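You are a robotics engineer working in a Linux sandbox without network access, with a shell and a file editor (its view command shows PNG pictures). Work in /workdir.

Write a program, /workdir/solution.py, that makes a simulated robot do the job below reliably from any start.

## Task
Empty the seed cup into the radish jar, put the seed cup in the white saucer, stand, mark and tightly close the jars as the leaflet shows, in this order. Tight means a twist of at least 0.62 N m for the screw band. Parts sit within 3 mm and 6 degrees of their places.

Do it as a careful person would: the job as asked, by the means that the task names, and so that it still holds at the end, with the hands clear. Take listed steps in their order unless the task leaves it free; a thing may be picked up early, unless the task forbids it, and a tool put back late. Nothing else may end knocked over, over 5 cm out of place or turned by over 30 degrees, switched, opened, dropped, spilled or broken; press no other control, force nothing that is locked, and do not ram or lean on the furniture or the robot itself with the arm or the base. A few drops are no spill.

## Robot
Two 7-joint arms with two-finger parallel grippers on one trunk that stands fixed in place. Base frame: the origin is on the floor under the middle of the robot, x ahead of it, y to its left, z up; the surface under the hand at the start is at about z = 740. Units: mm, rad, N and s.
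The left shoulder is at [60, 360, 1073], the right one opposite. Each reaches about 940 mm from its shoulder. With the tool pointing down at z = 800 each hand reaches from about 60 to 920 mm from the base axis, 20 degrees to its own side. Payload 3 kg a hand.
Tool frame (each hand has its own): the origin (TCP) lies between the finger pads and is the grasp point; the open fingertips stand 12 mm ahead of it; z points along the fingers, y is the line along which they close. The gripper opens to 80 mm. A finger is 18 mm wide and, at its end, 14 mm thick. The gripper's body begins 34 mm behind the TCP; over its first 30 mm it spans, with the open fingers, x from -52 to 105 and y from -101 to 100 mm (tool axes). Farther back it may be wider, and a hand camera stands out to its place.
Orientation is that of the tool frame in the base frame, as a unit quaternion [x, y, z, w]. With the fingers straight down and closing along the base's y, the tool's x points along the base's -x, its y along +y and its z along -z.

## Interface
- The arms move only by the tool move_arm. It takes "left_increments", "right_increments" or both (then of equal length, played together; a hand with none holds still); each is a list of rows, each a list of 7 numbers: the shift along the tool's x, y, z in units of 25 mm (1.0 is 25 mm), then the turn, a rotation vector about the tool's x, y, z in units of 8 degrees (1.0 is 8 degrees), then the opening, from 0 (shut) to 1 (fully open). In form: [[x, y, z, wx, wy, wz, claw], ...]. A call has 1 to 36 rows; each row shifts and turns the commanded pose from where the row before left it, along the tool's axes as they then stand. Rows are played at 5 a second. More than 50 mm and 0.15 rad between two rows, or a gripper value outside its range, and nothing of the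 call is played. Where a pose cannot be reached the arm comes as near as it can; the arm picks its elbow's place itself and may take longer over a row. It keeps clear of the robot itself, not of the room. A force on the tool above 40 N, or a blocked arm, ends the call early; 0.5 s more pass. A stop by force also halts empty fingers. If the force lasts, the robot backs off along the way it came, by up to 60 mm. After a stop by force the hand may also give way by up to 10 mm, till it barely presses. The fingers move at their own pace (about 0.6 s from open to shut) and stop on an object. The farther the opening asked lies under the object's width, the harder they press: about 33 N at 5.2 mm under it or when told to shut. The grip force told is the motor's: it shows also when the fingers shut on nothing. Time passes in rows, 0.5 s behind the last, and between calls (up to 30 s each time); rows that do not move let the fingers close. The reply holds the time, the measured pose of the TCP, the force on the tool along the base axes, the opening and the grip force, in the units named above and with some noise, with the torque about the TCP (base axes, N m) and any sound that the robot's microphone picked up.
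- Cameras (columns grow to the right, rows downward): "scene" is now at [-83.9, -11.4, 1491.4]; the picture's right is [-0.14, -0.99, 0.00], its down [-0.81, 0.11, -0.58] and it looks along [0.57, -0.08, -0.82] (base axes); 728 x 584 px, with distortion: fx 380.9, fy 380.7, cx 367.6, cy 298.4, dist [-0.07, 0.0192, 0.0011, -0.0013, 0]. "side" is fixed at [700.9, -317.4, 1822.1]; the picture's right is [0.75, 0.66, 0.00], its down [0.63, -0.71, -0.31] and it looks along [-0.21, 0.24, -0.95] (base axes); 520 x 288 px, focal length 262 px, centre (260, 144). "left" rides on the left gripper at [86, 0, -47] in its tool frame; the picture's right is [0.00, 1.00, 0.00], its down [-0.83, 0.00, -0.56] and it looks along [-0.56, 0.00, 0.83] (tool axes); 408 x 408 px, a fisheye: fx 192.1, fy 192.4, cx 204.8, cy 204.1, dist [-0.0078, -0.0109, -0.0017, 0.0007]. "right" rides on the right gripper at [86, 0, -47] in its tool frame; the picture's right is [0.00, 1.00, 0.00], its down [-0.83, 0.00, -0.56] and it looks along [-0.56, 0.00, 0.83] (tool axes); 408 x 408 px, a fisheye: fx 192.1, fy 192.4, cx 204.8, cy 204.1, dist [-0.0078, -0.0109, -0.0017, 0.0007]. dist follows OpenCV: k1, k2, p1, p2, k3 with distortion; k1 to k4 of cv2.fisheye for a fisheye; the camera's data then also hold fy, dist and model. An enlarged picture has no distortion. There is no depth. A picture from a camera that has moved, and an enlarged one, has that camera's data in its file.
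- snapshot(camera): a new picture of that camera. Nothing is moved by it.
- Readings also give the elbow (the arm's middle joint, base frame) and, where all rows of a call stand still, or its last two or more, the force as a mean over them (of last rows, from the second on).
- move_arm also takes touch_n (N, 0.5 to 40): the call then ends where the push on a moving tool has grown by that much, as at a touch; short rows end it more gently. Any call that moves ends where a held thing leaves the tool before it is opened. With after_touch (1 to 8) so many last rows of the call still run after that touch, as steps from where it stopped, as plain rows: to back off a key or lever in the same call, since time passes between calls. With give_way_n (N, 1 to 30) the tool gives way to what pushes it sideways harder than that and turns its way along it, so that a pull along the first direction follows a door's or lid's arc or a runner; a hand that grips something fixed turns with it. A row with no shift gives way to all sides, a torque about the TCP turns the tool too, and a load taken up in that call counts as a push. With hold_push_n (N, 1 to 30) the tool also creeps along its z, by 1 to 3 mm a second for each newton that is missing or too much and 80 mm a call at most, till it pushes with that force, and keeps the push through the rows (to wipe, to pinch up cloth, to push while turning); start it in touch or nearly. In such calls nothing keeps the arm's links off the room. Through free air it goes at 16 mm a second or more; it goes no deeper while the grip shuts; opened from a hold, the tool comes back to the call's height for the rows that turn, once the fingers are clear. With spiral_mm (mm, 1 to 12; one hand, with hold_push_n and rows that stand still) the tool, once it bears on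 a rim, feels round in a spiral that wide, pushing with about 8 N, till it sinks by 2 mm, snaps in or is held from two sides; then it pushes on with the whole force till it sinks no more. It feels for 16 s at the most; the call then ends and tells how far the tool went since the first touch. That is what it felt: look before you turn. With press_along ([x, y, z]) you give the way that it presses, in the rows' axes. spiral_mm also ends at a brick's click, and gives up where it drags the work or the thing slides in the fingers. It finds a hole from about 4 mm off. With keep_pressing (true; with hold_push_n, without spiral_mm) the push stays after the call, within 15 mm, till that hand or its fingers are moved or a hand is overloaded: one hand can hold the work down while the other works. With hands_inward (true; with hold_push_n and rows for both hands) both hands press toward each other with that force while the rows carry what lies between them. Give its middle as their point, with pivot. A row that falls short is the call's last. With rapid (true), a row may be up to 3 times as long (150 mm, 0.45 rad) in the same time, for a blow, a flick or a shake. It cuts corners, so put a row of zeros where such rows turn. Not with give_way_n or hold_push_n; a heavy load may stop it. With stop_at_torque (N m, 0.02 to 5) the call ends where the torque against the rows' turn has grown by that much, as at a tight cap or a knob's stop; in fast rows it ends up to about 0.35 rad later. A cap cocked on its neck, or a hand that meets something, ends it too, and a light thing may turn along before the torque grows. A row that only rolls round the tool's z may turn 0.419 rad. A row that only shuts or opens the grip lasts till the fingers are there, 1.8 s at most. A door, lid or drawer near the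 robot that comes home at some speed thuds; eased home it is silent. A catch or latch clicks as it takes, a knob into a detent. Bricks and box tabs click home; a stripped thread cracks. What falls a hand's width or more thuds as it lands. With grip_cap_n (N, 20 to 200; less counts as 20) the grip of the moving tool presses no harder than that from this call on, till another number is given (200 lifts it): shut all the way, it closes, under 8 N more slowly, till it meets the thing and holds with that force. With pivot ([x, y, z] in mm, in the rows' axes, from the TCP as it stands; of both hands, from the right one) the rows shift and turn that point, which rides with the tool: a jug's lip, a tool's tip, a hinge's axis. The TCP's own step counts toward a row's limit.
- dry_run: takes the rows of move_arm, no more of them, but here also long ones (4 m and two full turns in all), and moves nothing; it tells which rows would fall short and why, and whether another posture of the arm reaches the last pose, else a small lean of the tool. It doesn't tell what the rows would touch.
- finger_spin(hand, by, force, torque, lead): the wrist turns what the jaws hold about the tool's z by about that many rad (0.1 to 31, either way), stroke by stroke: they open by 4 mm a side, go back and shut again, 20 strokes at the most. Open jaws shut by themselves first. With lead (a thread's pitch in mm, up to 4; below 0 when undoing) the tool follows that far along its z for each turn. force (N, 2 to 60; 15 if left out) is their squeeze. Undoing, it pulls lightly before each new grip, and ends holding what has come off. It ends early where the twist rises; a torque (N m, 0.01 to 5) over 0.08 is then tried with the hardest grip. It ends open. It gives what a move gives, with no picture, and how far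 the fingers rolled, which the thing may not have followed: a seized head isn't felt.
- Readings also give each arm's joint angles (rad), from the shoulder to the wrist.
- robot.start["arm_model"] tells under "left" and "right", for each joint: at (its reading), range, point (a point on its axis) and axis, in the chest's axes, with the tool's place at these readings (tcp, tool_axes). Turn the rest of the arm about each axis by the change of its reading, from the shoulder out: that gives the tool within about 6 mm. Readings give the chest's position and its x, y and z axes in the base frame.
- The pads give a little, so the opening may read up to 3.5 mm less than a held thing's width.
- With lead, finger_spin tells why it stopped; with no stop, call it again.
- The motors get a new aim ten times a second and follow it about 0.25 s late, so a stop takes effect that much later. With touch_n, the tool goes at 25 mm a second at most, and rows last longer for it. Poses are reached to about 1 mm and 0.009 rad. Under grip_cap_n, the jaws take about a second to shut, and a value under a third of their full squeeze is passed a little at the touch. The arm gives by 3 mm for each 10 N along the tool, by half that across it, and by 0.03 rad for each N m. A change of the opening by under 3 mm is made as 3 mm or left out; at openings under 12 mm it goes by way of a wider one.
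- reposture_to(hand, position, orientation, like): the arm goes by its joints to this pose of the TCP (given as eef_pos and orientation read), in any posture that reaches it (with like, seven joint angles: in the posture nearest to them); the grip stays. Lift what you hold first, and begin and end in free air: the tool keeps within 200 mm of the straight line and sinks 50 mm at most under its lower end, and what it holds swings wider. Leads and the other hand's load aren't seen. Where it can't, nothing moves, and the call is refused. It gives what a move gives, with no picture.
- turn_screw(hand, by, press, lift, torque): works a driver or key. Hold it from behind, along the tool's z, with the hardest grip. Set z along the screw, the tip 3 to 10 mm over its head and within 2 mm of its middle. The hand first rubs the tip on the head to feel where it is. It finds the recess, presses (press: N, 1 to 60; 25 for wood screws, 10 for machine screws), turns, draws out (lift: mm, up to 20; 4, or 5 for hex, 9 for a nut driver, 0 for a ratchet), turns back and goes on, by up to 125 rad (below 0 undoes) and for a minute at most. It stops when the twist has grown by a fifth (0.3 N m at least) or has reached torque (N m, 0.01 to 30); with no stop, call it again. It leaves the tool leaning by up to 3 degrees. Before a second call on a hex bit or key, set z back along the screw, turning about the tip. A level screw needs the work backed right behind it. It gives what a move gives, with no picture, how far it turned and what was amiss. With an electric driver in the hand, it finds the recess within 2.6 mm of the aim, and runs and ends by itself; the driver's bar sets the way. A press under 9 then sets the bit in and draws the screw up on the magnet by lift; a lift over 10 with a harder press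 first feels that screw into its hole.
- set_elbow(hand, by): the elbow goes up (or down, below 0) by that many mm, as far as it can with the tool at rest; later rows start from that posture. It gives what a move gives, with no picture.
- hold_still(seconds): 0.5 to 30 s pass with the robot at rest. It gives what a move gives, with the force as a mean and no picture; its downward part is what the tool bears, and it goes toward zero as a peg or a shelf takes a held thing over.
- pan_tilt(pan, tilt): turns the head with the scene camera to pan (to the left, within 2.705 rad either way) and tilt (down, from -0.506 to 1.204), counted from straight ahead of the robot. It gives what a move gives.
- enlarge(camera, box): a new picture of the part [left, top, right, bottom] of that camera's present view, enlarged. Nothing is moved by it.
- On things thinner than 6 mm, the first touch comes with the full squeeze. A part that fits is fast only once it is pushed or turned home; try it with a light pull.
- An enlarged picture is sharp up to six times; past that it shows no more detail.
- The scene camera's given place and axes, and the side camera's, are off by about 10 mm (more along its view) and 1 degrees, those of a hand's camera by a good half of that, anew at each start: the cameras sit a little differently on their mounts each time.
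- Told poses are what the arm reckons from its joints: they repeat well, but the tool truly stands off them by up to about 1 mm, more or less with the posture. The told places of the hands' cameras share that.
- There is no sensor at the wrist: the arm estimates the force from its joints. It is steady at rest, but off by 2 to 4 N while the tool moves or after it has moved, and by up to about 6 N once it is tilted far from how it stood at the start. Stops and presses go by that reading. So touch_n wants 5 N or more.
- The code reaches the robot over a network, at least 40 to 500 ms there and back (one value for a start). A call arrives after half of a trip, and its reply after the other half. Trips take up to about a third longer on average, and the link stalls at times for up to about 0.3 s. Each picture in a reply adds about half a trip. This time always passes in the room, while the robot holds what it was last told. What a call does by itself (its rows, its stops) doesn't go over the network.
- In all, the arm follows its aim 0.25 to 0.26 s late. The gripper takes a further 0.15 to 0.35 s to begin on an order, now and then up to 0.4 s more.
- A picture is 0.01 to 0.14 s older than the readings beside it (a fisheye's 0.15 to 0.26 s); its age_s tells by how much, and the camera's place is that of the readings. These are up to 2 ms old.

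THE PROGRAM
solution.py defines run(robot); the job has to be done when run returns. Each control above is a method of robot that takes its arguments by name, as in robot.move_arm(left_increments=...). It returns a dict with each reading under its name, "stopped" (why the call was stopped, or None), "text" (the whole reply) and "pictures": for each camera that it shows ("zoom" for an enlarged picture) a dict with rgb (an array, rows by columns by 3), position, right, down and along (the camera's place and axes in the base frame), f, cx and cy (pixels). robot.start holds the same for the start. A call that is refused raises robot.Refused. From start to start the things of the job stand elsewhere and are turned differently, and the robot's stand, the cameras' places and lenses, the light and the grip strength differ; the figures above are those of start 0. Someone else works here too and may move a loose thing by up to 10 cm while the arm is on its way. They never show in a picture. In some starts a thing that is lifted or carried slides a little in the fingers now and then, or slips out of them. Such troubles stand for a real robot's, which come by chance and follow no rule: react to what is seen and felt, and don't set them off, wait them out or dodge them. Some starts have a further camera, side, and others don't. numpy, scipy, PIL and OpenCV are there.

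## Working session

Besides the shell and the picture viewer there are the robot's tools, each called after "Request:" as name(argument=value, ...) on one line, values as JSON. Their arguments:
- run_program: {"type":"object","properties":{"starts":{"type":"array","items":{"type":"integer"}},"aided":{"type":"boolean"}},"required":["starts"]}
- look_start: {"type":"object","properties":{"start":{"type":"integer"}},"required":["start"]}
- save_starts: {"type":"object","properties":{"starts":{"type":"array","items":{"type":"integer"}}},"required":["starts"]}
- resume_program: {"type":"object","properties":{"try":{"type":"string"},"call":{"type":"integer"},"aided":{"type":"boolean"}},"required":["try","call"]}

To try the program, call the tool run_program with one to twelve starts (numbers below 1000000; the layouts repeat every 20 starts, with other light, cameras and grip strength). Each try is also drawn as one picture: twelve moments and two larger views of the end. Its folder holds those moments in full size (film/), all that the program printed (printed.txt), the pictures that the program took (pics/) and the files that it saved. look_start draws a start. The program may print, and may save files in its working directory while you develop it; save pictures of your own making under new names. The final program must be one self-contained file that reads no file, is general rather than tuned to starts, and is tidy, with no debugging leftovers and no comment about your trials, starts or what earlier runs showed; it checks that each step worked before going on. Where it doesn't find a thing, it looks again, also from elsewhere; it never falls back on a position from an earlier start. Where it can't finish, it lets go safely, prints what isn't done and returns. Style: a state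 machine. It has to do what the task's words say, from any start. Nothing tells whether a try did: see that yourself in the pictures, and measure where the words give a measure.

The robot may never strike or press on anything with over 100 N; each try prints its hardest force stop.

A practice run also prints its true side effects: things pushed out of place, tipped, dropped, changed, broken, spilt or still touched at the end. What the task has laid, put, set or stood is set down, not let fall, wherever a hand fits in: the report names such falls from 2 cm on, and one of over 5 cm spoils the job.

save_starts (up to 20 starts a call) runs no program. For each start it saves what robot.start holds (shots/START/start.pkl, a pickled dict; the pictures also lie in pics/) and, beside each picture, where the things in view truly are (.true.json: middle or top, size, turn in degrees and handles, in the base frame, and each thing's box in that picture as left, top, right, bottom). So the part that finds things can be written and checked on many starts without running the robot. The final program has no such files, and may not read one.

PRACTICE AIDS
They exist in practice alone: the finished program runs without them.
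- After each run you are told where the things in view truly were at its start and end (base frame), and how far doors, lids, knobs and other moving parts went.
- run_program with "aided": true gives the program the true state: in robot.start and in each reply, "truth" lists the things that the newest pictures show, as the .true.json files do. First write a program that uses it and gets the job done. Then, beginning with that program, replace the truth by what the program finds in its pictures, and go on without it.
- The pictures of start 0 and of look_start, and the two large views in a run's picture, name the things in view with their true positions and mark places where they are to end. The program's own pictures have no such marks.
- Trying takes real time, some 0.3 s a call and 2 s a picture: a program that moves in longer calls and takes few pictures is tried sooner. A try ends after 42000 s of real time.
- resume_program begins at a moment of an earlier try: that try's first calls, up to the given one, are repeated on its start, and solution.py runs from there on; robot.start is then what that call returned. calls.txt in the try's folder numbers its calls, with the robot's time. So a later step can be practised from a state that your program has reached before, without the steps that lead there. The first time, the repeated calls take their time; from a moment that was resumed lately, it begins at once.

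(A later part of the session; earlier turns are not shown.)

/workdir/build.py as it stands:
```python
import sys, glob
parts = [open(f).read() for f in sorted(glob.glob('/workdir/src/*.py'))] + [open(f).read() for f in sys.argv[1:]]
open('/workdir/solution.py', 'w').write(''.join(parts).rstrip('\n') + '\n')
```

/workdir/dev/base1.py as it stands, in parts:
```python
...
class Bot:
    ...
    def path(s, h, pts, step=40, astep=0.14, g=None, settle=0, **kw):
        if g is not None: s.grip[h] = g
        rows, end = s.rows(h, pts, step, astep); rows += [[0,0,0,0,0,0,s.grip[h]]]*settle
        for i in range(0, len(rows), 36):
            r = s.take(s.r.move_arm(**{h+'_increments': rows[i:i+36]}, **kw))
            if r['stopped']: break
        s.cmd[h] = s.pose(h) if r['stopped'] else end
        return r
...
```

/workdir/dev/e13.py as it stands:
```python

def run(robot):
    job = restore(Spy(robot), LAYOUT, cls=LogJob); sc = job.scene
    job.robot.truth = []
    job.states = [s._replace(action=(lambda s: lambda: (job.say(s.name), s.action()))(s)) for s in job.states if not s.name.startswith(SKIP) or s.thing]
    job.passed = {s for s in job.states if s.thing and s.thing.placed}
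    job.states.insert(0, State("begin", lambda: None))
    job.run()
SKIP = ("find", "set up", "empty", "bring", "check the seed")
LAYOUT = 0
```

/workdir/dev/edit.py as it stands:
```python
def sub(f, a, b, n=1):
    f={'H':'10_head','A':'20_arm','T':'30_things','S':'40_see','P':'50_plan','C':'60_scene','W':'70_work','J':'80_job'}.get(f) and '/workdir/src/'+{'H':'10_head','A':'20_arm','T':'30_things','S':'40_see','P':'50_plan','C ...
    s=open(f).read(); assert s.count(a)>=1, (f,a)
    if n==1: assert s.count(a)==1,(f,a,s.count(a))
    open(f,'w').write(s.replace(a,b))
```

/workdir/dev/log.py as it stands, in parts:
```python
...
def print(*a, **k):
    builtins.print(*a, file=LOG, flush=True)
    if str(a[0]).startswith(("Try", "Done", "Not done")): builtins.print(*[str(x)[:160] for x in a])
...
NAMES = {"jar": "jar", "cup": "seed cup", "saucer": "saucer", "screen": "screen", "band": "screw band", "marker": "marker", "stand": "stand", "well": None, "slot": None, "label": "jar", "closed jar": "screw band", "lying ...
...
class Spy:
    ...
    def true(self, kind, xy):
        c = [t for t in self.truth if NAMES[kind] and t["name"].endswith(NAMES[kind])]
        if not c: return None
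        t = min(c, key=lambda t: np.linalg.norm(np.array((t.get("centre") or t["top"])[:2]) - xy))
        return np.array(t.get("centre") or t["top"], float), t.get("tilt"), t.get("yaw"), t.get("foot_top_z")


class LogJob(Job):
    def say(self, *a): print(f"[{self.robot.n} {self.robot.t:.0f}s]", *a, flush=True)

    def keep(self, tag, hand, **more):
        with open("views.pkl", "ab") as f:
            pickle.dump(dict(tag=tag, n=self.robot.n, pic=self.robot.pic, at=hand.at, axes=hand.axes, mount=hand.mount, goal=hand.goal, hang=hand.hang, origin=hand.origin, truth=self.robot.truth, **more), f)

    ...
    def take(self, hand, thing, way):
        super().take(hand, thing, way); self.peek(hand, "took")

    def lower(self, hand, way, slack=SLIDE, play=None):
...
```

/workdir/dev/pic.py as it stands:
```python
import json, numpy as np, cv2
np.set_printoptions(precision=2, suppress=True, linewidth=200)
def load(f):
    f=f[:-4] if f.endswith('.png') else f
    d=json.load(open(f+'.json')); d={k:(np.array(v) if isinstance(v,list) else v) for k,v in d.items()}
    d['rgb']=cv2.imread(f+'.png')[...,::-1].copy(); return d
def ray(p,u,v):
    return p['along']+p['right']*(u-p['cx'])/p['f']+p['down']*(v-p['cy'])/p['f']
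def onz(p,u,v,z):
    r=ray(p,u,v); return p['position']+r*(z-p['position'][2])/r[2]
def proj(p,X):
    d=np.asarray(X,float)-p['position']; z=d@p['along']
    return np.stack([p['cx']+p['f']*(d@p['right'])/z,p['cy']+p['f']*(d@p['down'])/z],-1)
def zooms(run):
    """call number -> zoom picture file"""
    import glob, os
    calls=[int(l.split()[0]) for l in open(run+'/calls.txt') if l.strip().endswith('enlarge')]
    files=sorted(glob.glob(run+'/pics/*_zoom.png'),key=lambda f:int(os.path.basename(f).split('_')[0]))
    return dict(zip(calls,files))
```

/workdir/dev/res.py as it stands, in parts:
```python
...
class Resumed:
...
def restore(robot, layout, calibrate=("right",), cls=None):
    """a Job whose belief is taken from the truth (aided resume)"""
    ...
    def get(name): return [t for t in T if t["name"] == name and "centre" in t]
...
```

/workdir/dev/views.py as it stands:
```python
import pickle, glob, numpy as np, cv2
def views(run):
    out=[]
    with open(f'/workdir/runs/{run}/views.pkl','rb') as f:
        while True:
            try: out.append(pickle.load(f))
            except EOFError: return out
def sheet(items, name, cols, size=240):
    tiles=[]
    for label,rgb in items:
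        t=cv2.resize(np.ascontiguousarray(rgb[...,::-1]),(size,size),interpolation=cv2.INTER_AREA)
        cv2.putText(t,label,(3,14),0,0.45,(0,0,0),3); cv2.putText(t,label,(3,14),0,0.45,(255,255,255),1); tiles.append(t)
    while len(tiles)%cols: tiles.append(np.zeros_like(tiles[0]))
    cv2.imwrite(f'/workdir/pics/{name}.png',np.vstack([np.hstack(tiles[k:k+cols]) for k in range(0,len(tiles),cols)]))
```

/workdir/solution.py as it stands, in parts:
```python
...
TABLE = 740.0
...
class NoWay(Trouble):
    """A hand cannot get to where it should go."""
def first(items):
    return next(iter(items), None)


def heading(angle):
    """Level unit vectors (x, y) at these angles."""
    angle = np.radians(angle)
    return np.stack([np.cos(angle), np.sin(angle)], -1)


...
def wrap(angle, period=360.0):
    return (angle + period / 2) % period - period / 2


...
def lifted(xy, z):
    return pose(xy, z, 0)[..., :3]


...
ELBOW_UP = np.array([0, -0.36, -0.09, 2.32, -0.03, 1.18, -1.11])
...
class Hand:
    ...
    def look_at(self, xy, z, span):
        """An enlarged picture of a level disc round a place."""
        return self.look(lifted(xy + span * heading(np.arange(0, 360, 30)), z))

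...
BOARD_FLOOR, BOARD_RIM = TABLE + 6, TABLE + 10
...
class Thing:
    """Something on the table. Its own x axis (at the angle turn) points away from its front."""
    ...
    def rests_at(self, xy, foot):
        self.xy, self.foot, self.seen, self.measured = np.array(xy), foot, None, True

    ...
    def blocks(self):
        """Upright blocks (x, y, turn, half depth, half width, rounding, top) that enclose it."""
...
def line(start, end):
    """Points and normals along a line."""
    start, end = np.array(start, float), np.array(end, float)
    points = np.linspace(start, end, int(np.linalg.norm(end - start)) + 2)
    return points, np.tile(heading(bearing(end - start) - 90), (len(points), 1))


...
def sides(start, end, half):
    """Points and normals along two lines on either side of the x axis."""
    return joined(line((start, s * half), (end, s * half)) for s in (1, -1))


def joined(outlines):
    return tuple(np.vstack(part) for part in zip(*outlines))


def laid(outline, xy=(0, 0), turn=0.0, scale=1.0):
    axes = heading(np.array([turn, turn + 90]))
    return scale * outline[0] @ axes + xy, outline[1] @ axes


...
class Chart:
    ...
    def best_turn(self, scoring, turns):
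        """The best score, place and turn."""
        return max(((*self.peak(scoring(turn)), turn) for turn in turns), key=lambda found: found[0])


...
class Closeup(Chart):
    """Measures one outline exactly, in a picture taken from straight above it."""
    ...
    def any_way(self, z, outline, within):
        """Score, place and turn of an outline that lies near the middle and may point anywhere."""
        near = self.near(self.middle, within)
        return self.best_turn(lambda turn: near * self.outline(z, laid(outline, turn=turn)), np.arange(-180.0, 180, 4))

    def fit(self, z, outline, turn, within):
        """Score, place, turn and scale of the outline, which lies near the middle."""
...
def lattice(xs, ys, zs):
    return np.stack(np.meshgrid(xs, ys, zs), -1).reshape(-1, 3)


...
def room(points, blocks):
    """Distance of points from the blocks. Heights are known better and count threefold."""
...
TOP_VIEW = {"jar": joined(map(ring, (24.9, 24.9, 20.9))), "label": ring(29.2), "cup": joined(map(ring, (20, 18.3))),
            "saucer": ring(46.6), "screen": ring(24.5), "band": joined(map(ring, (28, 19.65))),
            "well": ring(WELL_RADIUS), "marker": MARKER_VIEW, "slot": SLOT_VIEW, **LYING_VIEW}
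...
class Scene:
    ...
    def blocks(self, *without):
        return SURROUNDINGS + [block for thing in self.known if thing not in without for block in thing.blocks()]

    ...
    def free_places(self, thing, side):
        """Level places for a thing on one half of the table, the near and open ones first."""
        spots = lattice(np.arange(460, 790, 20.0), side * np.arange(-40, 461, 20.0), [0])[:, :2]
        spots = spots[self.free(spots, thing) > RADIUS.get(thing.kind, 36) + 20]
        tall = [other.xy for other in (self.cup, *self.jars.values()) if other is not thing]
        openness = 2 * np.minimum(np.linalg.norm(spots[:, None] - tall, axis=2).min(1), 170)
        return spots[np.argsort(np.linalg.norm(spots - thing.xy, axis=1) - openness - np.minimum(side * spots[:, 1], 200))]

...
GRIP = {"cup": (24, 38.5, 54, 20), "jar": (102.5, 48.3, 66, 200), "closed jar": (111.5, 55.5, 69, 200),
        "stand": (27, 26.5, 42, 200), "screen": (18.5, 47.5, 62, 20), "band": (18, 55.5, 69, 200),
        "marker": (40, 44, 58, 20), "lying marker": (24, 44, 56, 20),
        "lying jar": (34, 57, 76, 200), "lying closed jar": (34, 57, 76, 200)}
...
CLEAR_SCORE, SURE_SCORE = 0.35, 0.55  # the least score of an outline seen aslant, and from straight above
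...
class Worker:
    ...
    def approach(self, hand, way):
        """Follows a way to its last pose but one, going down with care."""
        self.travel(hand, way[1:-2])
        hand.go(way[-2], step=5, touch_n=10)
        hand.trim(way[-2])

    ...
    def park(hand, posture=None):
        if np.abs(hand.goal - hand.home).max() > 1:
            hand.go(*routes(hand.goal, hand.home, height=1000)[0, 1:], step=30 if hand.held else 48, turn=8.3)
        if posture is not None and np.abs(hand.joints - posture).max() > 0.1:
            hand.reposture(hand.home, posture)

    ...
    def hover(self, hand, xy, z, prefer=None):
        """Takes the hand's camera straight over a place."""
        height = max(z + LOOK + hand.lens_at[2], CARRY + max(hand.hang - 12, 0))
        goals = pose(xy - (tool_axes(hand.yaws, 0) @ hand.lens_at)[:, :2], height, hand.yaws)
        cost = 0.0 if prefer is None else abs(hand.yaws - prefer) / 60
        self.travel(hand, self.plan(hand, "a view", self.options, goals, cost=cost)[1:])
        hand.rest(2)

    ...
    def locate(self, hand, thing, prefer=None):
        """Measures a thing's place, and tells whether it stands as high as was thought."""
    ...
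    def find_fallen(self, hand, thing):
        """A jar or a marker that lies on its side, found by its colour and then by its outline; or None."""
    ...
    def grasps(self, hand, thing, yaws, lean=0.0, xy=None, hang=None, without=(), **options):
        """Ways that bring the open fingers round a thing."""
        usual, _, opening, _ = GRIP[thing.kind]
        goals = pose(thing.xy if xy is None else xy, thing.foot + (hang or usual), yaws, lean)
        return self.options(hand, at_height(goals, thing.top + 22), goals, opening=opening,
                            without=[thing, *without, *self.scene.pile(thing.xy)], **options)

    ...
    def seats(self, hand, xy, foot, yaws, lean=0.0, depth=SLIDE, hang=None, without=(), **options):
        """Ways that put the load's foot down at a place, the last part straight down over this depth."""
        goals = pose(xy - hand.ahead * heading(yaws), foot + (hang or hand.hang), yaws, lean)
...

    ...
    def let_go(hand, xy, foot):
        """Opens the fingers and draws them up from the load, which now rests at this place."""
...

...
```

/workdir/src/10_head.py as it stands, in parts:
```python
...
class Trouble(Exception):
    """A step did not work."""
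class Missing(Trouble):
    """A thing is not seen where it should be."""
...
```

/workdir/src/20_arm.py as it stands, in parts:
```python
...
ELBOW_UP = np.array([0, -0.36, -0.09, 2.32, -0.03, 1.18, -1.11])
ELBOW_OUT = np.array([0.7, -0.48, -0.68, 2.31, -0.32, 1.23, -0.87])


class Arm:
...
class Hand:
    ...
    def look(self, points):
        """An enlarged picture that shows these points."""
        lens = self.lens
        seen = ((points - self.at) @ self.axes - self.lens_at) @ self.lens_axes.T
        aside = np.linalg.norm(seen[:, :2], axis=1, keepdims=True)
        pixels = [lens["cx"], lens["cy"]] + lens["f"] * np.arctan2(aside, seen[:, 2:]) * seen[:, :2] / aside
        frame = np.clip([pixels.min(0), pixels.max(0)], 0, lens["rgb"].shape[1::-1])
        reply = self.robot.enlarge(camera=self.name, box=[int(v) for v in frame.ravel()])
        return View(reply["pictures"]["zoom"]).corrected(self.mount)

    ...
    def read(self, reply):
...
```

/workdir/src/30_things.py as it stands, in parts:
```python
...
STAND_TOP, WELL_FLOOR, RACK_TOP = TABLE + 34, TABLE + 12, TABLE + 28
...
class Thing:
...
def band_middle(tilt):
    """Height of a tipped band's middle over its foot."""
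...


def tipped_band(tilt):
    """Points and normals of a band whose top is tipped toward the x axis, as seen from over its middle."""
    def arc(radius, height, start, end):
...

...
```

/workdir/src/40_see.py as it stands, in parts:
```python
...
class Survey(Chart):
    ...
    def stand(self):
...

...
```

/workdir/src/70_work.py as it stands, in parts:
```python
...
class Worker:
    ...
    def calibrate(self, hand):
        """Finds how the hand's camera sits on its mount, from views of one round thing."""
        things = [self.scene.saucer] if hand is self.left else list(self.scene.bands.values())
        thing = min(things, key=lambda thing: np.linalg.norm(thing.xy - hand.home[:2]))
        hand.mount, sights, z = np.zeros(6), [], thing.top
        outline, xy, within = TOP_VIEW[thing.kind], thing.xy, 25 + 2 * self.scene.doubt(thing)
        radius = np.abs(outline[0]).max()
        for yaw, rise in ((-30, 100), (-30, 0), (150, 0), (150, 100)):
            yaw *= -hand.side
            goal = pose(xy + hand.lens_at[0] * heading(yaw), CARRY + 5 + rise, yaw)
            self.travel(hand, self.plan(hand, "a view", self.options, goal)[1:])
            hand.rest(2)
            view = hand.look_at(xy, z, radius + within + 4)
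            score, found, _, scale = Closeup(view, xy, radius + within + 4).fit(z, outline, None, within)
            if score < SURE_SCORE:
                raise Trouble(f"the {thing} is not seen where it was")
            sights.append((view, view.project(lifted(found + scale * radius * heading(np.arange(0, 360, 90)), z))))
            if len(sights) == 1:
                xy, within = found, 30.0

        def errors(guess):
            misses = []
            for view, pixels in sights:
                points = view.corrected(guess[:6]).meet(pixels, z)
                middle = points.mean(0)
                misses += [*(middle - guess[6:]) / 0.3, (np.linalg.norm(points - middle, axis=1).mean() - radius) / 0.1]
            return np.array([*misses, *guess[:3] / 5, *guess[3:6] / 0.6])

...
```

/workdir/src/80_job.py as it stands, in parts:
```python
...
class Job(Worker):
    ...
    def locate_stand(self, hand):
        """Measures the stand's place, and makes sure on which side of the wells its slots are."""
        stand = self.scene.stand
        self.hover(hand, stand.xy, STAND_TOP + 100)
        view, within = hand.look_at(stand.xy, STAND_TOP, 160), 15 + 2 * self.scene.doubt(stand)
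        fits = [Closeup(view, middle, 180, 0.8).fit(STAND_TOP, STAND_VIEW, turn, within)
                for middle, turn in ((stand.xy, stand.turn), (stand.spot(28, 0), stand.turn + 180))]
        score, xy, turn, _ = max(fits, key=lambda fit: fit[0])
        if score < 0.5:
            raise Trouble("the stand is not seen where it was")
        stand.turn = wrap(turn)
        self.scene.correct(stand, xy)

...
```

```bash
cd /workdir/dev; python3 - <<'E'
from edit import sub
sub('T','''    upper, hole, start = (10, 19.65, 90) if tilt <= 90 else (-10, 26.0, 90)
    reach = 10 * heading(tilt)[1]
    face = [arc(28, upper, 90, 270)] if tilt == 90 else [arc(28, upper, 0, 360), arc(hole, upper, 0, 360)]
    return joined([*face, arc(28, -upper, start, start + 180), sides(-reach, reach, 28)])
''','''    upper, hole = (10, 19.65) if tilt < 90 else (-10, 26.0)
    face = [arc(28, upper, 90, 270)] if tilt == 90 else [arc(28, upper), arc(hole, upper)]
    if tilt % 180 == 0:
        return joined(face + (tilt == 180) * [arc(19.65, 10)])
    reach = 10 * heading(tilt)[1]
    return joined([*face, arc(28, -upper, 90, 270), sides(-reach, reach, 28)])
''')
sub('T','def arc(radius, height, start, end):','def arc(radius, height, start=0, end=360):')
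sub('T','''STAND_VIEW =''','''TIPPED_VIEW = {tilt: tipped_band(tilt) for tilt in range(0, 181, 15)}
STAND_VIEW =''')
sub('W','''"lying jar": (34, 57, 76, 200), "lying closed jar": (34, 57, 76, 200)}''','''"lying jar": (34, 57, 76, 200), "lying closed jar": (34, 57, 76, 200), "lying band": (22, 55.5, 72, 20)}''')
sub('W','''    def confirm(self, hand, thing):''','''    def sight_band(self, hand, band, xy, rise, within):
        """The score and the place of a band near a place, whichever way up it lies."""
        self.hover(hand, xy, TABLE + 25 + rise)
        chart = Closeup(hand.look_at(xy, TABLE + 25, within + 35), xy, within + 40, 0.7 + rise / 150)
        allowed = chart.near(xy, within) & (room(lifted(chart.xy, BOARD_RIM + 4), self.scene.blocks(band)) > 5)
        ground = self.scene.ground(xy, band)
        score, xy, turn, tilt = max(((*chart.any_way(ground + band_middle(tilt), outline, allowed, 10), tilt)
                                     for tilt, outline in TIPPED_VIEW.items()), key=lambda fit: fit[0])
        if tilt == 90:  # both ends look alike
            turn = band.turn + wrap(turn - band.turn, 180)
        fallen = Thing("lying band", xy, turn)
        fallen.foot, fallen.tilt = self.scene.ground(xy, band), tilt
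        return score, fallen

    def find_band(self, hand, band):
        """A band that may have tipped over, searched for from above, place by place; or None."""
        spots = lattice([540, 720], np.arange(-420, 301, 180), [0])[:, :2]
        for xy in sorted(spots, key=lambda xy: np.linalg.norm(xy - band.xy)):
            with suppress(NoWay):
                score, fallen = self.sight_band(hand, band, xy, 100, 130)
                if score > CLEAR_SCORE:
                    score, fallen = self.sight_band(hand, band, fallen.xy, 0, 20)
                    if score > SURE_SCORE:
                        return fallen
        return None

    def confirm(self, hand, thing):''')
sub('S','''    def any_way(self, z, outline, within):
        """Score, place and turn of an outline that lies near the middle and may point anywhere."""
        near = self.near(self.middle, within)
        return self.best_turn(lambda turn: near * self.outline(z, laid(outline, turn=turn)), np.arange(-180.0, 180, 4))
''','''    def any_way(self, z, outline, allowed, step):
        """Score, place and turn of an outline that lies at one of the allowed places and may point anywhere."""
        return self.best_turn(lambda turn: allowed * self.outline(z, laid(outline, turn=turn)), np.arange(-180.0, 180, step))
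''')
sub('W','''                    fits.append(Closeup(hand.look_at(xy, z, 100), xy, 120, 1.0).any_way(z, TOP_VIEW[fallen.kind], 45))
''','''                    chart = Closeup(hand.look_at(xy, z, 100), xy, 120, 1.0)
                    fits.append(chart.any_way(z, TOP_VIEW[fallen.kind], chart.near(xy, 45), 4))
''')
sub('J','''    def pick_up(self, thing):
        """Looks once more for a jar or a marker that was missed, and stands it up if it has fallen over."""
        hand = self.left if thing.kind == "jar" else self.right
        try:
            self.locate(hand, thing)
        except (Missing, NoWay):
            fallen = self.find_fallen(hand, thing)
            if fallen:
                (self.raise_marker if thing.kind == "marker" else self.raise_jar)(hand, thing, fallen)
                thing.absent = []
''','''    def rightings(self, hand, band, fallen):
        """Ways to a tipped band and on to a free place, that swing it upright or from its top onto its edge."""
        swing = min(fallen.tilt - 15, BAND_SWING)
        hang = max(band_middle(fallen.tilt), GRIP[fallen.kind][0])
        hang_then = band_middle(fallen.tilt - swing) + (hang - band_middle(fallen.tilt)) * heading(swing)[0]
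        turns = np.arange(0, 360, 30) if fallen.tilt == 180 else np.array([fallen.turn])
        for way_round, lean in product((1, -1), np.linspace(-57, 30, 7)):
            yaws = np.add.outer(turns + 90 - 90 * way_round, [-720, -360, 0, 360]).ravel()
            for pick in islice(self.grasps(hand, fallen, yaws, lean, hang=hang, without=[band]), 2):
                for xy in self.scene.free_places(band, hand.side)[:40:4]:
                    for way, _ in self.seats(hand, xy, self.scene.ground(xy, band), hand.yaws, lean + way_round * swing,
                                             hang=hang_then, after=pick, without=[band], opening=GRIP[fallen.kind][2]):
                        yield pick[0], way, way[-1, 3] + 90 - 90 * way_round

    def raise_band(self, hand, band, fallen):
        band.rests_at(fallen.xy, fallen.foot)
        if fallen.tilt > 15:
            self.park(hand, ELBOW_UP)
            pick, way, band.turn = first(self.rightings(hand, band, fallen)) or (None, None, 0.0)
            if pick is None:
                raise NoWay("there is no way to turn the band upright")
            self.take(hand, fallen, pick)
            self.approach(hand, way)
            self.lower(hand, way)
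            band.rests_at(way[-1, :2], self.scene.ground(way[-1, :2], band))
            self.let_go(hand, band.xy, band.foot)

    def pick_up(self, thing):
        """Looks once more for a thing that was missed, and stands it up if it has fallen over."""
        hand = self.left if thing.kind == "jar" else self.right
        try:
            self.locate(hand, thing)
        except (Missing, NoWay):
            fallen = (self.find_band if thing.kind == "band" else self.find_fallen)(hand, thing)
            if fallen:
                {"marker": self.raise_marker, "band": self.raise_band}.get(thing.kind, self.raise_jar)(hand, thing, fallen)
                thing.absent = []
''')
sub('J','''        for thing in (*self.scene.jars.values(), *self.scene.markers.values()):
            if thing.absent:''','''        for thing in self.scene.parts:
            if thing.absent and thing.kind != "screen":''')
sub('J','''# The cup's tilt,''','''BAND_SWING = 87.0  # how far a hand can lean over between taking a low thing and putting it down
# The cup's tilt,''')
E
cd ..; cat > dev/e17.py <<'E'


FLIP = [True]
_sb = LogJob.sight_band
def sight_band(self, hand, band, xy, rise, within):
    s, f = _sb(self, hand, band, xy, rise, within)
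    t = self.robot.true("band", f.xy); self.say("  sight_band", xy, rise, f"score {s:.2f}", f.xy, "turn", f.turn, "tilt", f.tilt, "true", t)
    self.keep("tipped", hand, xy=xy, rise=rise, within=within, true=t, found=(s, f.xy, f.turn, f.tilt))
    return s, f
LogJob.sight_band = sight_band
NAMES["lying band"] = "screw band"
E
python3 build.py dev/log.py dev/res.py dev/e13.py dev/e17.py; sed -i 's/^LAYOUT = 0/LAYOUT = 1/' solution.py; cat > /tmp/q.py <<'E'
import sys; sys.path[:0]=['/workdir']
from solution import *
img=np.full((200,1300,3),255,np.uint8)
for k,(t,o) in enumerate(TIPPED_VIEW.items()):
    for p,n in zip(*o):
        a=(p*1.5+[50+100*k,100]); cv2.line(img,tuple(a.astype(int)),tuple((a+3*n).astype(int)),(0,0,0))
cv2.imwrite('/workdir/pics/a.png',img)
E
cd /tmp; python3 q.py
```

```text
(no output)
```

View /workdir/pics/a.png

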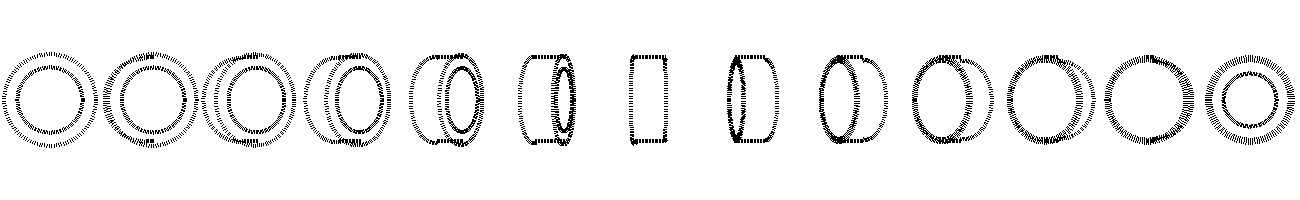

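```bash
cd /workdir; sed -i 's/^    job.robot.truth = \[\]/    job.robot.truth = []; TWEAK(job)/' dev/e13.py; cat >> dev/e13.py <<'E'
def TWEAK(job): pass
E
cat > /tmp/e.py <<'E'

LAYOUT = 1
SKIP = SKIP + ("mark", "tighten", "check")
def TWEAK(job):
    job.scene.bands["lentil"].rests_at((607., -405.), 746.)
    job.states = [s for s in job.states if not s.name.startswith("mark")]
E
python3 build.py dev/log.py dev/res.py dev/e13.py dev/e17.py /tmp/e.py
```

```text
(no output)
```

Request:
resume_program(try="052_start121", call=425, aided=true)

```text
start 121: the program crashed; ended at 825 s after 11 calls; force stops 0; side effects: none; picture: runs/053_start121/film.png
truly, at the start (base frame, mm): seed cup middle [541.0, 193.0, 763.0], turned 171.0 degrees; radish jar middle [675.0, 238.0, 798.0], turned 23.0 degrees; cup saucer top [559.0, 321.0, 750.0], turned 70.0 degrees; wooden jar stand middle [615.0, -37.0, 757.0], turned 14.0 degrees; radish marker middle [695.0, -395.0, 770.0], turned -90.0 degrees; sprouting screen middle [492.0, -208.0, 752.0], turned -81.0 degrees; mung jar middle [709.0, 391.0, 798.0], turned -18.0 degrees; mung marker middle [695.0, -235.0, 770.0], turned -90.0 degrees; sprouting screen middle [495.0, -315.0, 752.0], turned -90.0 degrees; lentil jar middle [516.0, 104.0, 792.0], turned 84.0 degrees; lentil marker middle [695.0, -315.0, 770.0], turned -90.0 degrees; sprouting screen middle [518.0, -404.0, 752.0], turned -19.0 degrees; screw band middle [590.0, -227.0, 756.0], turned 90.0 degrees; screw band middle [606.0, -315.0, 756.0], turned -50.0 degrees; screw band middle [607.0, -405.0, 756.0], turned 90.0 degrees; band board middle [595.0, -315.0, 754.0], turned -90.0 degrees
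truly, at the end (base frame, mm): seed cup middle [559.0, 320.0, 767.0], turned -84.0 degrees; radish jar middle [524.0, -16.0, 804.0], turned 85.0 degrees; cup saucer top [559.0, 321.0, 750.0], turned 70.0 degrees; wooden jar stand middle [610.0, -30.0, 757.0], turned 0.0 degrees; radish marker middle [695.0, -395.0, 770.0], turned -90.0 degrees; sprouting screen middle [525.0, -16.0, 857.0], turned -30.0 degrees; mung jar middle [611.0, -16.0, 804.0], turned 92.0 degrees; mung marker middle [695.0, -235.0, 770.0], turned -90.0 degrees; sprouting screen middle [611.0, -15.0, 857.0], turned -24.0 degrees; lentil jar middle [696.0, -15.0, 804.0], turned 24.0 degrees; lentil marker middle [695.0, -315.0, 770.0], turned -90.0 degrees; sprouting screen middle [698.0, -15.0, 857.0], turned 17.0 degrees; screw band middle [524.0, -16.0, 856.0], turned 173.0 degrees; screw band middle [611.0, -16.0, 856.0], turned 59.0 degrees; screw band middle [616.0, -110.0, 766.0], turned -164.0 degrees; leaflet middle [882.0, -14.0, 873.0], turned -92.0 degrees
Traceback (most recent call last):
  File "solution.py", line 2032, in run
    job = restore(Spy(robot), LAYOUT, cls=LogJob); sc = job.scene
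  File "solution.py", line 2028, in restore
    for name in calibrate: job.calibrate(getattr(job, name))
                           ~~~~~~~~~~~~~^^^^^^^^^^^^^^^^^^^^
  File "solution.py", line 1934, in calibrate
    super().calibrate(hand); self.say("  mount", hand.mount.round(2).tolist())
    ~~~~~~~~~~~~~~~~~^^^^^^
  File "solution.py", line 1143, in calibrate
    raise Trouble(f"the {thing} is not seen where it was")
<run_path>.Trouble: the band is not seen where it was
```

```bash
cd /workdir; grep mount runs/052_start121/log.txt; cd dev; python3 - <<'E'
from edit import sub
sub('W','''key=lambda thing: np.linalg.norm(thing.xy - hand.home[:2]))''','''key=lambda thing: (len(thing.absent), np.linalg.norm(thing.xy - hand.home[:2])))''')
sub('W','''            if score < SURE_SCORE:
                raise Trouble(f"the {thing} is not seen where it was")''','''            if score < SURE_SCORE:
                thing.absent.append(thing.xy)
                raise Missing(f"the {thing} is not seen where it was")''')
sub('/workdir/dev/e13.py','''restore(Spy(robot), LAYOUT, cls=LogJob); sc = job.scene''','''restore(Spy(robot), LAYOUT, calibrate=(), cls=LogJob); sc = job.scene
    import re
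    for h, m in zip(job.hands, re.findall(r"mount (\\[.*\\])", open(f"/workdir/runs/{FROM}/log.txt").read())): h.mount = np.array(eval(m))''')
E
cd ..; echo 'FROM = "052_start121"' >> /tmp/e.py; python3 build.py dev/log.py dev/res.py dev/e13.py dev/e17.py /tmp/e.py
```

```text
[20 42s]   mount [0.3, -1.8, -6.62, 0.42, -0.19, -0.03]
[90 196s]   mount [-0.82, -1.53, 2.71, -0.05, 0.3, 0.22]
```

Request:
resume_program(try="052_start121", call=425, aided=true)

```text
start 121: the program ran to its end; ended at 1253 s after 264 calls; force stops 0; side effects: none; picture: runs/054_start121/film.png
truly, at the start (base frame, mm): seed cup middle [541.0, 193.0, 763.0], turned 171.0 degrees; radish jar middle [675.0, 238.0, 798.0], turned 23.0 degrees; cup saucer top [559.0, 321.0, 750.0], turned 70.0 degrees; wooden jar stand middle [615.0, -37.0, 757.0], turned 14.0 degrees; radish marker middle [695.0, -395.0, 770.0], turned -90.0 degrees; sprouting screen middle [492.0, -208.0, 752.0], turned -81.0 degrees; mung jar middle [709.0, 391.0, 798.0], turned -18.0 degrees; mung marker middle [695.0, -235.0, 770.0], turned -90.0 degrees; sprouting screen middle [495.0, -315.0, 752.0], turned -90.0 degrees; lentil jar middle [516.0, 104.0, 792.0], turned 84.0 degrees; lentil marker middle [695.0, -315.0, 770.0], turned -90.0 degrees; sprouting screen middle [518.0, -404.0, 752.0], turned -19.0 degrees; screw band middle [590.0, -227.0, 756.0], turned 90.0 degrees; screw band middle [606.0, -315.0, 756.0], turned -50.0 degrees; screw band middle [607.0, -405.0, 756.0], turned 90.0 degrees; band board middle [595.0, -315.0, 754.0], turned -90.0 degrees
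truly, at the end (base frame, mm): seed cup middle [559.0, 320.0, 767.0], turned -84.0 degrees; radish jar middle [524.0, -16.0, 804.0], turned 85.0 degrees; cup saucer top [559.0, 321.0, 750.0], turned 70.0 degrees; wooden jar stand middle [610.0, -30.0, 757.0], turned 0.0 degrees; radish marker middle [695.0, -395.0, 770.0], turned -90.0 degrees; sprouting screen middle [525.0, -16.0, 857.0], turned -30.0 degrees; mung jar middle [611.0, -16.0, 804.0], turned 92.0 degrees; mung marker middle [695.0, -235.0, 770.0], turned -90.0 degrees; sprouting screen middle [611.0, -15.0, 857.0], turned -24.0 degrees; lentil jar middle [696.0, -15.0, 804.0], turned 24.0 degrees; lentil marker middle [695.0, -315.0, 770.0], turned -90.0 degrees; sprouting screen middle [698.0, -15.0, 857.0], turned 17.0 degrees; screw band middle [524.0, -16.0, 856.0], turned 173.0 degrees; screw band middle [611.0, -16.0, 856.0], turned 59.0 degrees; screw band middle [616.0, -110.0, 766.0], turned -164.0 degrees; white saucer middle [559.0, 321.0, 753.0], turned 70.0 degrees
Trying to put a band on the lentil jar: no band is seen where it was
Trying to recover: there is no way to turn the band upright
Trying to recover: there is no way to turn the band upright
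Trying to recover: there is no way to turn the band upright
Trying to recover: there is no way to turn the band upright
Trying to recover: there is no way to turn the band upright
Trying to recover: there is no way to turn the band upright
Trying to recover: there is no way to turn the band upright
Trying to recover: there is no way to turn the band upright
Not done: put a band on the lentil jar; take the hands away
```

```bash
cd /workdir; head -24 runs/054_start121/log.txt | cut -c1-220; python3 - <<'E'
import sys; sys.path[:0]=['/workdir','/workdir/dev']
from views import *
V=[v for v in views('054_start121') if v['tag']=='tipped']
sheet([(str(v['n']),v['pic']['rgb']) for v in V[:4]],'a',4,360)
E
```

```text
[5 811s] put a band on the lentil jar
[8 824s]   sight band h 194 aside 1 score 0.07 [ 607.62 -419.29] moved [  0.62 -14.29] dz 0.6 err [  -8.38 -309.29] tilt 139
Trying to put a band on the lentil jar: no band is seen where it was
[13 830s]   overlook left
[20 841s]   overlook right
[30 854s]   sight band h 194 aside 1 score 0.08 [ 596.54 -420.06] moved [-10.46 -15.06] dz -3.0 err [ -19.46 -310.06] tilt 139
[33 857s]   sight_band [ 540 -420] 100 score 0.44 [ 462.93 -419.17] turn 0.0 tilt 105 true (array([ 616., -110.,  766.]), 139, -164.0, [735.0, 797.0])
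[36 865s]   sight_band [ 462.93 -419.17] 0 score 0.40 [ 452.63 -418.27] turn -180.0 tilt 75 true (array([ 616., -110.,  766.]), 139, -164.0, [735.0, 797.0])
[39 871s]   sight_band [ 720 -420] 100 score 0.36 [ 670.27 -436.93] turn -90.0 tilt 90 true (array([ 616., -110.,  766.]), 139, -164.0, [735.0, 797.0])
[42 879s]   sight_band [ 670.27 -436.93] 0 score 0.34 [ 674.67 -437.43] turn -90.0 tilt 90 true (array([ 616., -110.,  766.]), 139, -164.0, [735.0, 797.0])
[45 884s]   sight_band [ 540 -240] 100 score 0.40 [ 461.57 -215.93] turn 0.0 tilt 105 true (array([ 616., -110.,  766.]), 139, -164.0, [735.0, 797.0])
[48 892s]   sight_band [ 461.57 -215.93] 0 score 0.42 [ 453.37 -215.03] turn 0.0 tilt 105 true (array([ 616., -110.,  766.]), 139, -164.0, [735.0, 797.0])
[51 898s]   sight_band [ 720 -240] 100 score 0.47 [ 789.17 -161.27] turn 0.0 tilt 90 true (array([ 616., -110.,  766.]), 139, -164.0, [735.0, 797.0])
[54 907s]   sight_band [ 789.17 -161.27] 0 score 0.24 [ 771.87 -158.27] turn 0.0 tilt 90 true (array([ 616., -110.,  766.]), 139, -164.0, [735.0, 797.0])
[57 913s]   sight_band [540 -60] 100 score 0.40 [ 613.27 -102.9 ] turn -100.0 tilt 165 true (array([ 616., -110.,  766.]), 139, -164.0, [735.0, 797.0])
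[60 921s]   sight_band [ 613.27 -102.9 ] 0 score 0.61 [ 616.27 -111.1 ] turn 90.0 tilt 135 true (array([ 616., -110.,  766.]), 139, -164.0, [735.0, 797.0])
Trying to recover: there is no way to turn the band upright
[66 931s]   overlook left
[73 943s]   overlook right
[83 956s]   sight band h 194 aside 1 score 0.37 [ 616.16 -109.05] moved [-0.11  2.05] dz 7.9 err [0.16 0.95] tilt 139
[86 960s]   sight_band [540 -60] 100 score 0.54 [ 605.07 -104.27] turn 100.0 tilt 120 true (array([ 616., -110.,  766.]), 139, -164.0, [735.0, 797.0])
[89 968s]   sight_band [ 605.07 -104.27] 0 score 0.60 [ 616.47 -111.07] turn 90.0 tilt 135 true (array([ 616., -110.,  766.]), 139, -164.0, [735.0, 797.0])
Trying to recover: there is no way to turn the band upright
[94 977s]   overlook left
```

View /workdir/pics/a.png

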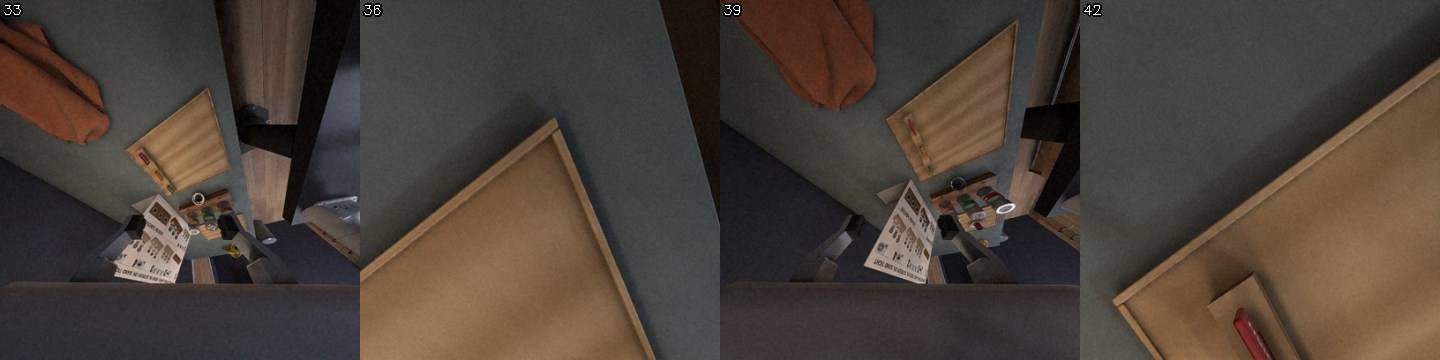

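```bash
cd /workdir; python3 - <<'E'
import sys; sys.path[:0]=['/workdir','/workdir/dev']
from views import *
import numpy as np
np.set_printoptions(precision=2,suppress=True)
for run in ('054_start121','052_start122'):
  for v in views(run):
    if v['tag']=='tipped' or v.get('kind') in('lying jar',) or v['tag']=='sight' and v['pic']['f']<420:
        p=v['pic']; print(v['n'],v.get('kind'),v.get('within'),p['rgb'].shape,round(p['f']),p['cx'],p['cy'],np.array(p['along']),round(p['position'][2]))
E
python3 - <<'E'
import sys,glob; sys.path[:0]=['/workdir','/workdir/dev']
from pic import *
import collections
for r in ('052_start121','052_start116','052_start148'):
    z=zooms('/workdir/runs/'+r); print(r,[(n,round(load(f)['f'])) for n,f in z.items() if load(f)['f']<420])
E
```

```text
30 band 30.0 (408, 408, 3) 370 209.9 514.6 [ 0.28  0.49 -0.83] 963
33 None 130 (408, 408, 3) 95 203.8 203.8 [ 0.28  0.49 -0.83] 1063
36 None 20 (408, 408, 3) 430 210.3 549.4 [ 0.28  0.49 -0.83] 963
39 None 130 (408, 408, 3) 95 203.8 203.8 [ 0.28  0.49 -0.83] 1062
42 None 20 (408, 408, 3) 434 208.6 548.1 [ 0.28  0.49 -0.83] 962
45 None 130 (408, 408, 3) 95 203.8 203.8 [ 0.28  0.49 -0.83] 1064
48 None 20 (408, 408, 3) 434 208.6 553.3 [ 0.28  0.49 -0.83] 964
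51 None 130 (408, 408, 3) 95 203.8 203.8 [ 0.28  0.49 -0.83] 1062
54 None 20 (408, 408, 3) 444 210.5 558.9 [-0.4   0.4  -0.82] 962
57 None 130 (408, 408, 3) 95 203.8 203.8 [-0.4   0.4  -0.82] 1064
60 None 20 (408, 408, 3) 448 208.6 562.9 [-0.4   0.4  -0.82] 964
86 None 130 (408, 408, 3) 95 203.8 203.8 [ 0.28  0.49 -0.82] 1062
89 None 20 (408, 408, 3) 428 206.7 551.1 [ 0.28  0.49 -0.82] 963
114 None 130 (408, 408, 3) 95 203.8 203.8 [ 0.28  0.49 -0.83] 1063
117 None 20 (408, 408, 3) 432 206.9 549.8 [ 0.28  0.49 -0.83] 962
142 None 130 (408, 408, 3) 95 203.8 203.8 [ 0.28  0.49 -0.83] 1062
145 None 20 (408, 408, 3) 425 204.8 547.6 [ 0.28  0.49 -0.83] 962
170 None 130 (408, 408, 3) 95 203.8 203.8 [ 0.28  0.49 -0.82] 1061
173 None 20 (408, 408, 3) 424 201.4 547.4 [ 0.28  0.49 -0.83] 961
198 None 130 (408, 408, 3) 95 203.8 203.8 [ 0.28  0.49 -0.83] 1061
201 None 20 (408, 408, 3) 428 201.2 546.1 [ 0.28  0.49 -0.83] 961
226 None 130 (408, 408, 3) 95 203.8 203.8 [ 0.28  0.49 -0.83] 1059
229 None 20 (408, 408, 3) 424 203.1 547.4 [ 0.28  0.49 -0.83] 960
254 None 130 (408, 408, 3) 95 203.8 203.8 [ 0.28  0.49 -0.83] 1059
257 None 20 (408, 408, 3) 416 199.5 544.8 [ 0.28  0.49 -0.83] 959
56 cup 8.0 (408, 408, 3) 376 193.1 -65.1 [ 0.07  0.26 -0.96] 984
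66 saucer 18.0 (408, 408, 3) 353 206.4 505.7 [-0.14 -0.54 -0.83] 965
72 saucer 8.0 (408, 408, 3) 321 197.1 3.6 [ 0.19  0.19 -0.96] 891
79 saucer 15.0 (408, 408, 3) 418 205.0 540.5 [-0.39 -0.4  -0.83] 984
210 jar 30.0 (408, 408, 3) 394 203.2 530.8 [ 0.   -0.56 -0.83] 1050
232 jar 30.0 (408, 408, 3) 413 201.3 541.1 [-0.15 -0.54 -0.83] 1050
241 lying jar 10.0 (408, 408, 3) 95 203.8 203.8 [ 0.28 -0.49 -0.83] 974
263 jar 30.0 (408, 408, 3) 394 206.6 530.6 [ 0.28 -0.48 -0.83] 1051
272 lying jar 10.0 (408, 408, 3) 95 203.8 203.8 [ 0.28 -0.48 -0.83] 975
294 jar 30.0 (408, 408, 3) 394 208.3 530.6 [ 0.28 -0.49 -0.83] 1051
303 lying jar 10.0 (408, 408, 3) 95 203.8 203.8 [ 0.28 -0.49 -0.83] 975
325 jar 30.0 (408, 408, 3) 390 208.4 531.8 [ 0.28 -0.49 -0.83] 1051
334 lying jar 10.0 (408, 408, 3) 95 203.8 203.8 [ 0.28 -0.49 -0.83] 975
356 jar 30.0 (408, 408, 3) 396 208.3 533.7 [ 0.28 -0.49 -0.83] 1051
365 lying jar 10.0 (408, 408, 3) 95 203.8 203.8 [ 0.28 -0.49 -0.83] 976
387 jar 30.0 (408, 408, 3) 396 208.3 533.7 [ 0.28 -0.48 -0.83] 1052
396 lying jar 10.0 (408, 408, 3) 95 203.8 203.8 [ 0.28 -0.48 -0.83] 976
418 jar 30.0 (408, 408, 3) 392 208.4 534.6 [ 0.28 -0.48 -0.83] 1052
427 lying jar 10.0 (408, 408, 3) 95 203.8 203.8 [ 0.28 -0.48 -0.83] 976
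449 jar 30.0 (408, 408, 3) 393 206.6 534.9 [ 0.28 -0.49 -0.83] 1053
458 lying jar 10.0 (408, 408, 3) 95 203.8 203.8 [ 0.28 -0.49 -0.83] 977
052_start121 [(11, 303), (14, 251), (17, 257), (64, 372), (70, 364), (77, 413), (84, 358), (87, 364), (93, 95), (118, 95), (428, 348), (429, 345), (435, 337), (436, 332), (442, 383), (450, 346), (451, 346), (457, 337), (458, 332), (464, 383), (472, 348), (473, 342), (479, 335), (480, 330), (486, 383), (494, 344), (495, 346), (501, 340), (502, 331), (508, 383), (516, 344), (517, 346), (523, 337), (524, 328), (530, 376), (538, 346), (539, 346), (545, 339), (546, 330), (552, 372), (560, 346), (561, 346), (567, 335), (568, 328), (574, 378), (582, 346), (583, 346), (589, 337), (590, 327)]
052_start116 [(10, 308), (13, 258), (16, 251), (59, 375), (65, 354), (72, 399), (78, 357), (81, 350), (87, 95), (113, 95), (727, 412)]
052_start148 [(10, 309), (13, 258), (16, 258), (80, 388), (86, 378), (93, 419), (99, 357), (102, 359), (108, 95), (155, 95), (786, 416)]
```

```bash
cd /workdir; cd dev; python3 - <<'E'
from edit import sub
sub('A','''        """An enlarged picture that shows these points."""
        lens = self.lens
        seen = ((points - self.at) @ self.axes - self.lens_at) @ self.lens_axes.T
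        aside = np.linalg.norm(seen[:, :2], axis=1, keepdims=True)
        pixels = [lens["cx"], lens["cy"]] + lens["f"] * np.arctan2(aside, seen[:, 2:]) * seen[:, :2] / aside
        frame = np.clip([pixels.min(0), pixels.max(0)], 0, lens["rgb"].shape[1::-1])
''','''        """An enlarged picture that shows these points, as far as the lens allows."""
        lens = self.lens
        seen = ((points - self.at) @ self.axes - self.lens_at) @ self.lens_axes.T
        aside = np.linalg.norm(seen[:, :2], axis=1, keepdims=True)
        angles = np.arctan2(aside, seen[:, 2:]) * seen[:, :2] / aside
        frame = np.array([angles.min(0), angles.max(0)])
        frame *= min(np.radians(WIDEST_VIEW) / np.linalg.norm(abs(frame).max(0)), 1)
        frame = np.clip([lens["cx"], lens["cy"]] + lens["f"] * frame, 0, lens["rgb"].shape[1::-1])
''')
sub('A','''ELBOW_OUT = np.array([0.7, -0.48, -0.68, 2.31, -0.32, 1.23, -0.87])
''','''ELBOW_OUT = np.array([0.7, -0.48, -0.68, 2.31, -0.32, 1.23, -0.87])
WIDEST_VIEW = 62.0  # how far from a hand camera's axis a picture can be enlarged
''')
sub('W','''        for yaw, rise in ((-30, 100), (-30, 0), (150, 0), (150, 100)):''','''        for yaw, rise in ((-30, 130), (-30, 100), (-30, 0), (150, 0), (150, 100)):''')
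sub('W','''            if len(sights) == 1:
                xy, within = found, 30.0
''','''            if len(sights) == 1:  # the first view only serves to find it
                xy, within = found, 30.0
''')
sub('W','for view, pixels in sights:','for view, pixels in sights[1:]:')
sub('J','self.hover(hand, stand.xy, STAND_TOP + 100)','self.hover(hand, stand.xy, STAND_TOP + 150)')
sub('W','''        spots = lattice([540, 720], np.arange(-420, 301, 180), [0])[:, :2]
        for xy in sorted(spots, key=lambda xy: np.linalg.norm(xy - band.xy)):
            with suppress(NoWay):
                score, fallen = self.sight_band(hand, band, xy, 100, 130)
                if score > CLEAR_SCORE:
                    score, fallen = self.sight_band(hand, band, fallen.xy, 0, 20)
                    if score > SURE_SCORE:
                        return fallen
        return None
''','''        spots, fits = lattice([540, 720], np.arange(-420, 301, 180), [0])[:, :2], [(0.45, None)]
        for xy in sorted(spots, key=lambda xy: np.linalg.norm(xy - band.xy)):
            with suppress(NoWay):
                score, fallen = self.sight_band(hand, band, xy, 200, 130)
                if score > CLEAR_SCORE:
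                    fits.append(self.sight_band(hand, band, fallen.xy, 0, 20))
            if fits[-1][0] > SURE_SCORE:
                break
        return max(fits, key=lambda fit: fit[0])[1]
''')
sub('W','0.7 + rise / 150','0.7 + rise / 300')
sub('J','''        """Ways to a tipped band and on to a free place, that swing it upright or from its top onto its edge."""
        swing = min(fallen.tilt - 15, BAND_SWING)
        hang = max(band_middle(fallen.tilt), GRIP[fallen.kind][0])
        hang_then = band_middle(fallen.tilt - swing) + (hang - band_middle(fallen.tilt)) * heading(swing)[0]
        turns = np.arange(0, 360, 30) if fallen.tilt == 180 else np.array([fallen.turn])
        for way_round, lean in product((1, -1), np.linspace(-57, 30, 7)):
            yaws''','''        """Ways to a tipped band and on to a free place, that swing it upright, or else onto its edge, or not at all."""
        swings = dict.fromkeys((min(fallen.tilt - 15, BAND_SWING), max(fallen.tilt + BAND_SWING - 180, 0), 0))
        hang = max(band_middle(fallen.tilt), GRIP[fallen.kind][0])
        turns = np.arange(0, 360, 30) if fallen.tilt == 180 else np.array([fallen.turn])
        for swing, way_round, lean in product(swings, (1, -1), (-14, 0, -28, 15, -42, 30, -57)):
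            if not -57 <= lean + way_round * swing <= 30:
                continue
            hang_then = band_middle(fallen.tilt - swing) + (hang - band_middle(fallen.tilt)) * heading(swing)[0]
            yaws''')
E
cd ..; python3 build.py dev/log.py dev/res.py dev/e13.py dev/e17.py /tmp/e.py
```

```text
(no output)
```

Request:
resume_program(try="052_start121", call=425, aided=true)

```text
start 121: the program ran to its end; ended at 2628 s after 1267 calls; force stops 0; side effects: none; picture: runs/055_start121/film.png
truly, at the start (base frame, mm): seed cup middle [541.0, 193.0, 763.0], turned 171.0 degrees; radish jar middle [675.0, 238.0, 798.0], turned 23.0 degrees; cup saucer top [559.0, 321.0, 750.0], turned 70.0 degrees; wooden jar stand middle [615.0, -37.0, 757.0], turned 14.0 degrees; radish marker middle [695.0, -395.0, 770.0], turned -90.0 degrees; sprouting screen middle [492.0, -208.0, 752.0], turned -81.0 degrees; mung jar middle [709.0, 391.0, 798.0], turned -18.0 degrees; mung marker middle [695.0, -235.0, 770.0], turned -90.0 degrees; sprouting screen middle [495.0, -315.0, 752.0], turned -90.0 degrees; lentil jar middle [516.0, 104.0, 792.0], turned 84.0 degrees; lentil marker middle [695.0, -315.0, 770.0], turned -90.0 degrees; sprouting screen middle [518.0, -404.0, 752.0], turned -19.0 degrees; screw band middle [590.0, -227.0, 756.0], turned 90.0 degrees; screw band middle [606.0, -315.0, 756.0], turned -50.0 degrees; screw band middle [607.0, -405.0, 756.0], turned 90.0 degrees; band board middle [595.0, -315.0, 754.0], turned -90.0 degrees
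truly, at the end (base frame, mm): seed cup middle [559.0, 320.0, 767.0], turned -84.0 degrees; radish jar middle [525.0, -16.0, 804.0], turned 85.0 degrees; cup saucer top [559.0, 321.0, 750.0], turned 70.0 degrees; wooden jar stand middle [610.0, -30.0, 757.0], turned 0.0 degrees; radish marker middle [695.0, -395.0, 770.0], turned -90.0 degrees; sprouting screen middle [525.0, -16.0, 857.0], turned -30.0 degrees; mung jar middle [611.0, -16.0, 804.0], turned 92.0 degrees; mung marker middle [695.0, -235.0, 770.0], turned -90.0 degrees; sprouting screen middle [611.0, -15.0, 857.0], turned -24.0 degrees; lentil jar middle [697.0, -14.0, 804.0], turned 23.0 degrees; lentil marker middle [695.0, -315.0, 770.0], turned -90.0 degrees; sprouting screen middle [699.0, -13.0, 857.0], turned 20.0 degrees; screw band middle [525.0, -16.0, 856.0], turned 173.0 degrees; screw band middle [611.0, -16.0, 856.0], turned 60.0 degrees; screw band middle [620.0, -218.0, 756.0], turned 71.0 degrees; white saucer middle [559.0, 321.0, 753.0], turned 70.0 degrees
Trying to put a band on the lentil jar: no band is seen where it was
Trying to put a band on the lentil jar: the band stops 12 mm over its seat
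Trying to put a band on the lentil jar: the band stops 12 mm over its seat
Trying to put a band on the lentil jar: the band stops 12 mm over its seat
Trying to put a band on the lentil jar: the band stops 12 mm over its seat
Trying to put a band on the lentil jar: the band stops 12 mm over its seat
Trying to put a band on the lentil jar: the band stops 15 mm over its seat
Trying to put a band on the lentil jar: the band stops 11 mm over its seat
Not done: put a band on the lentil jar; take the hands away
```

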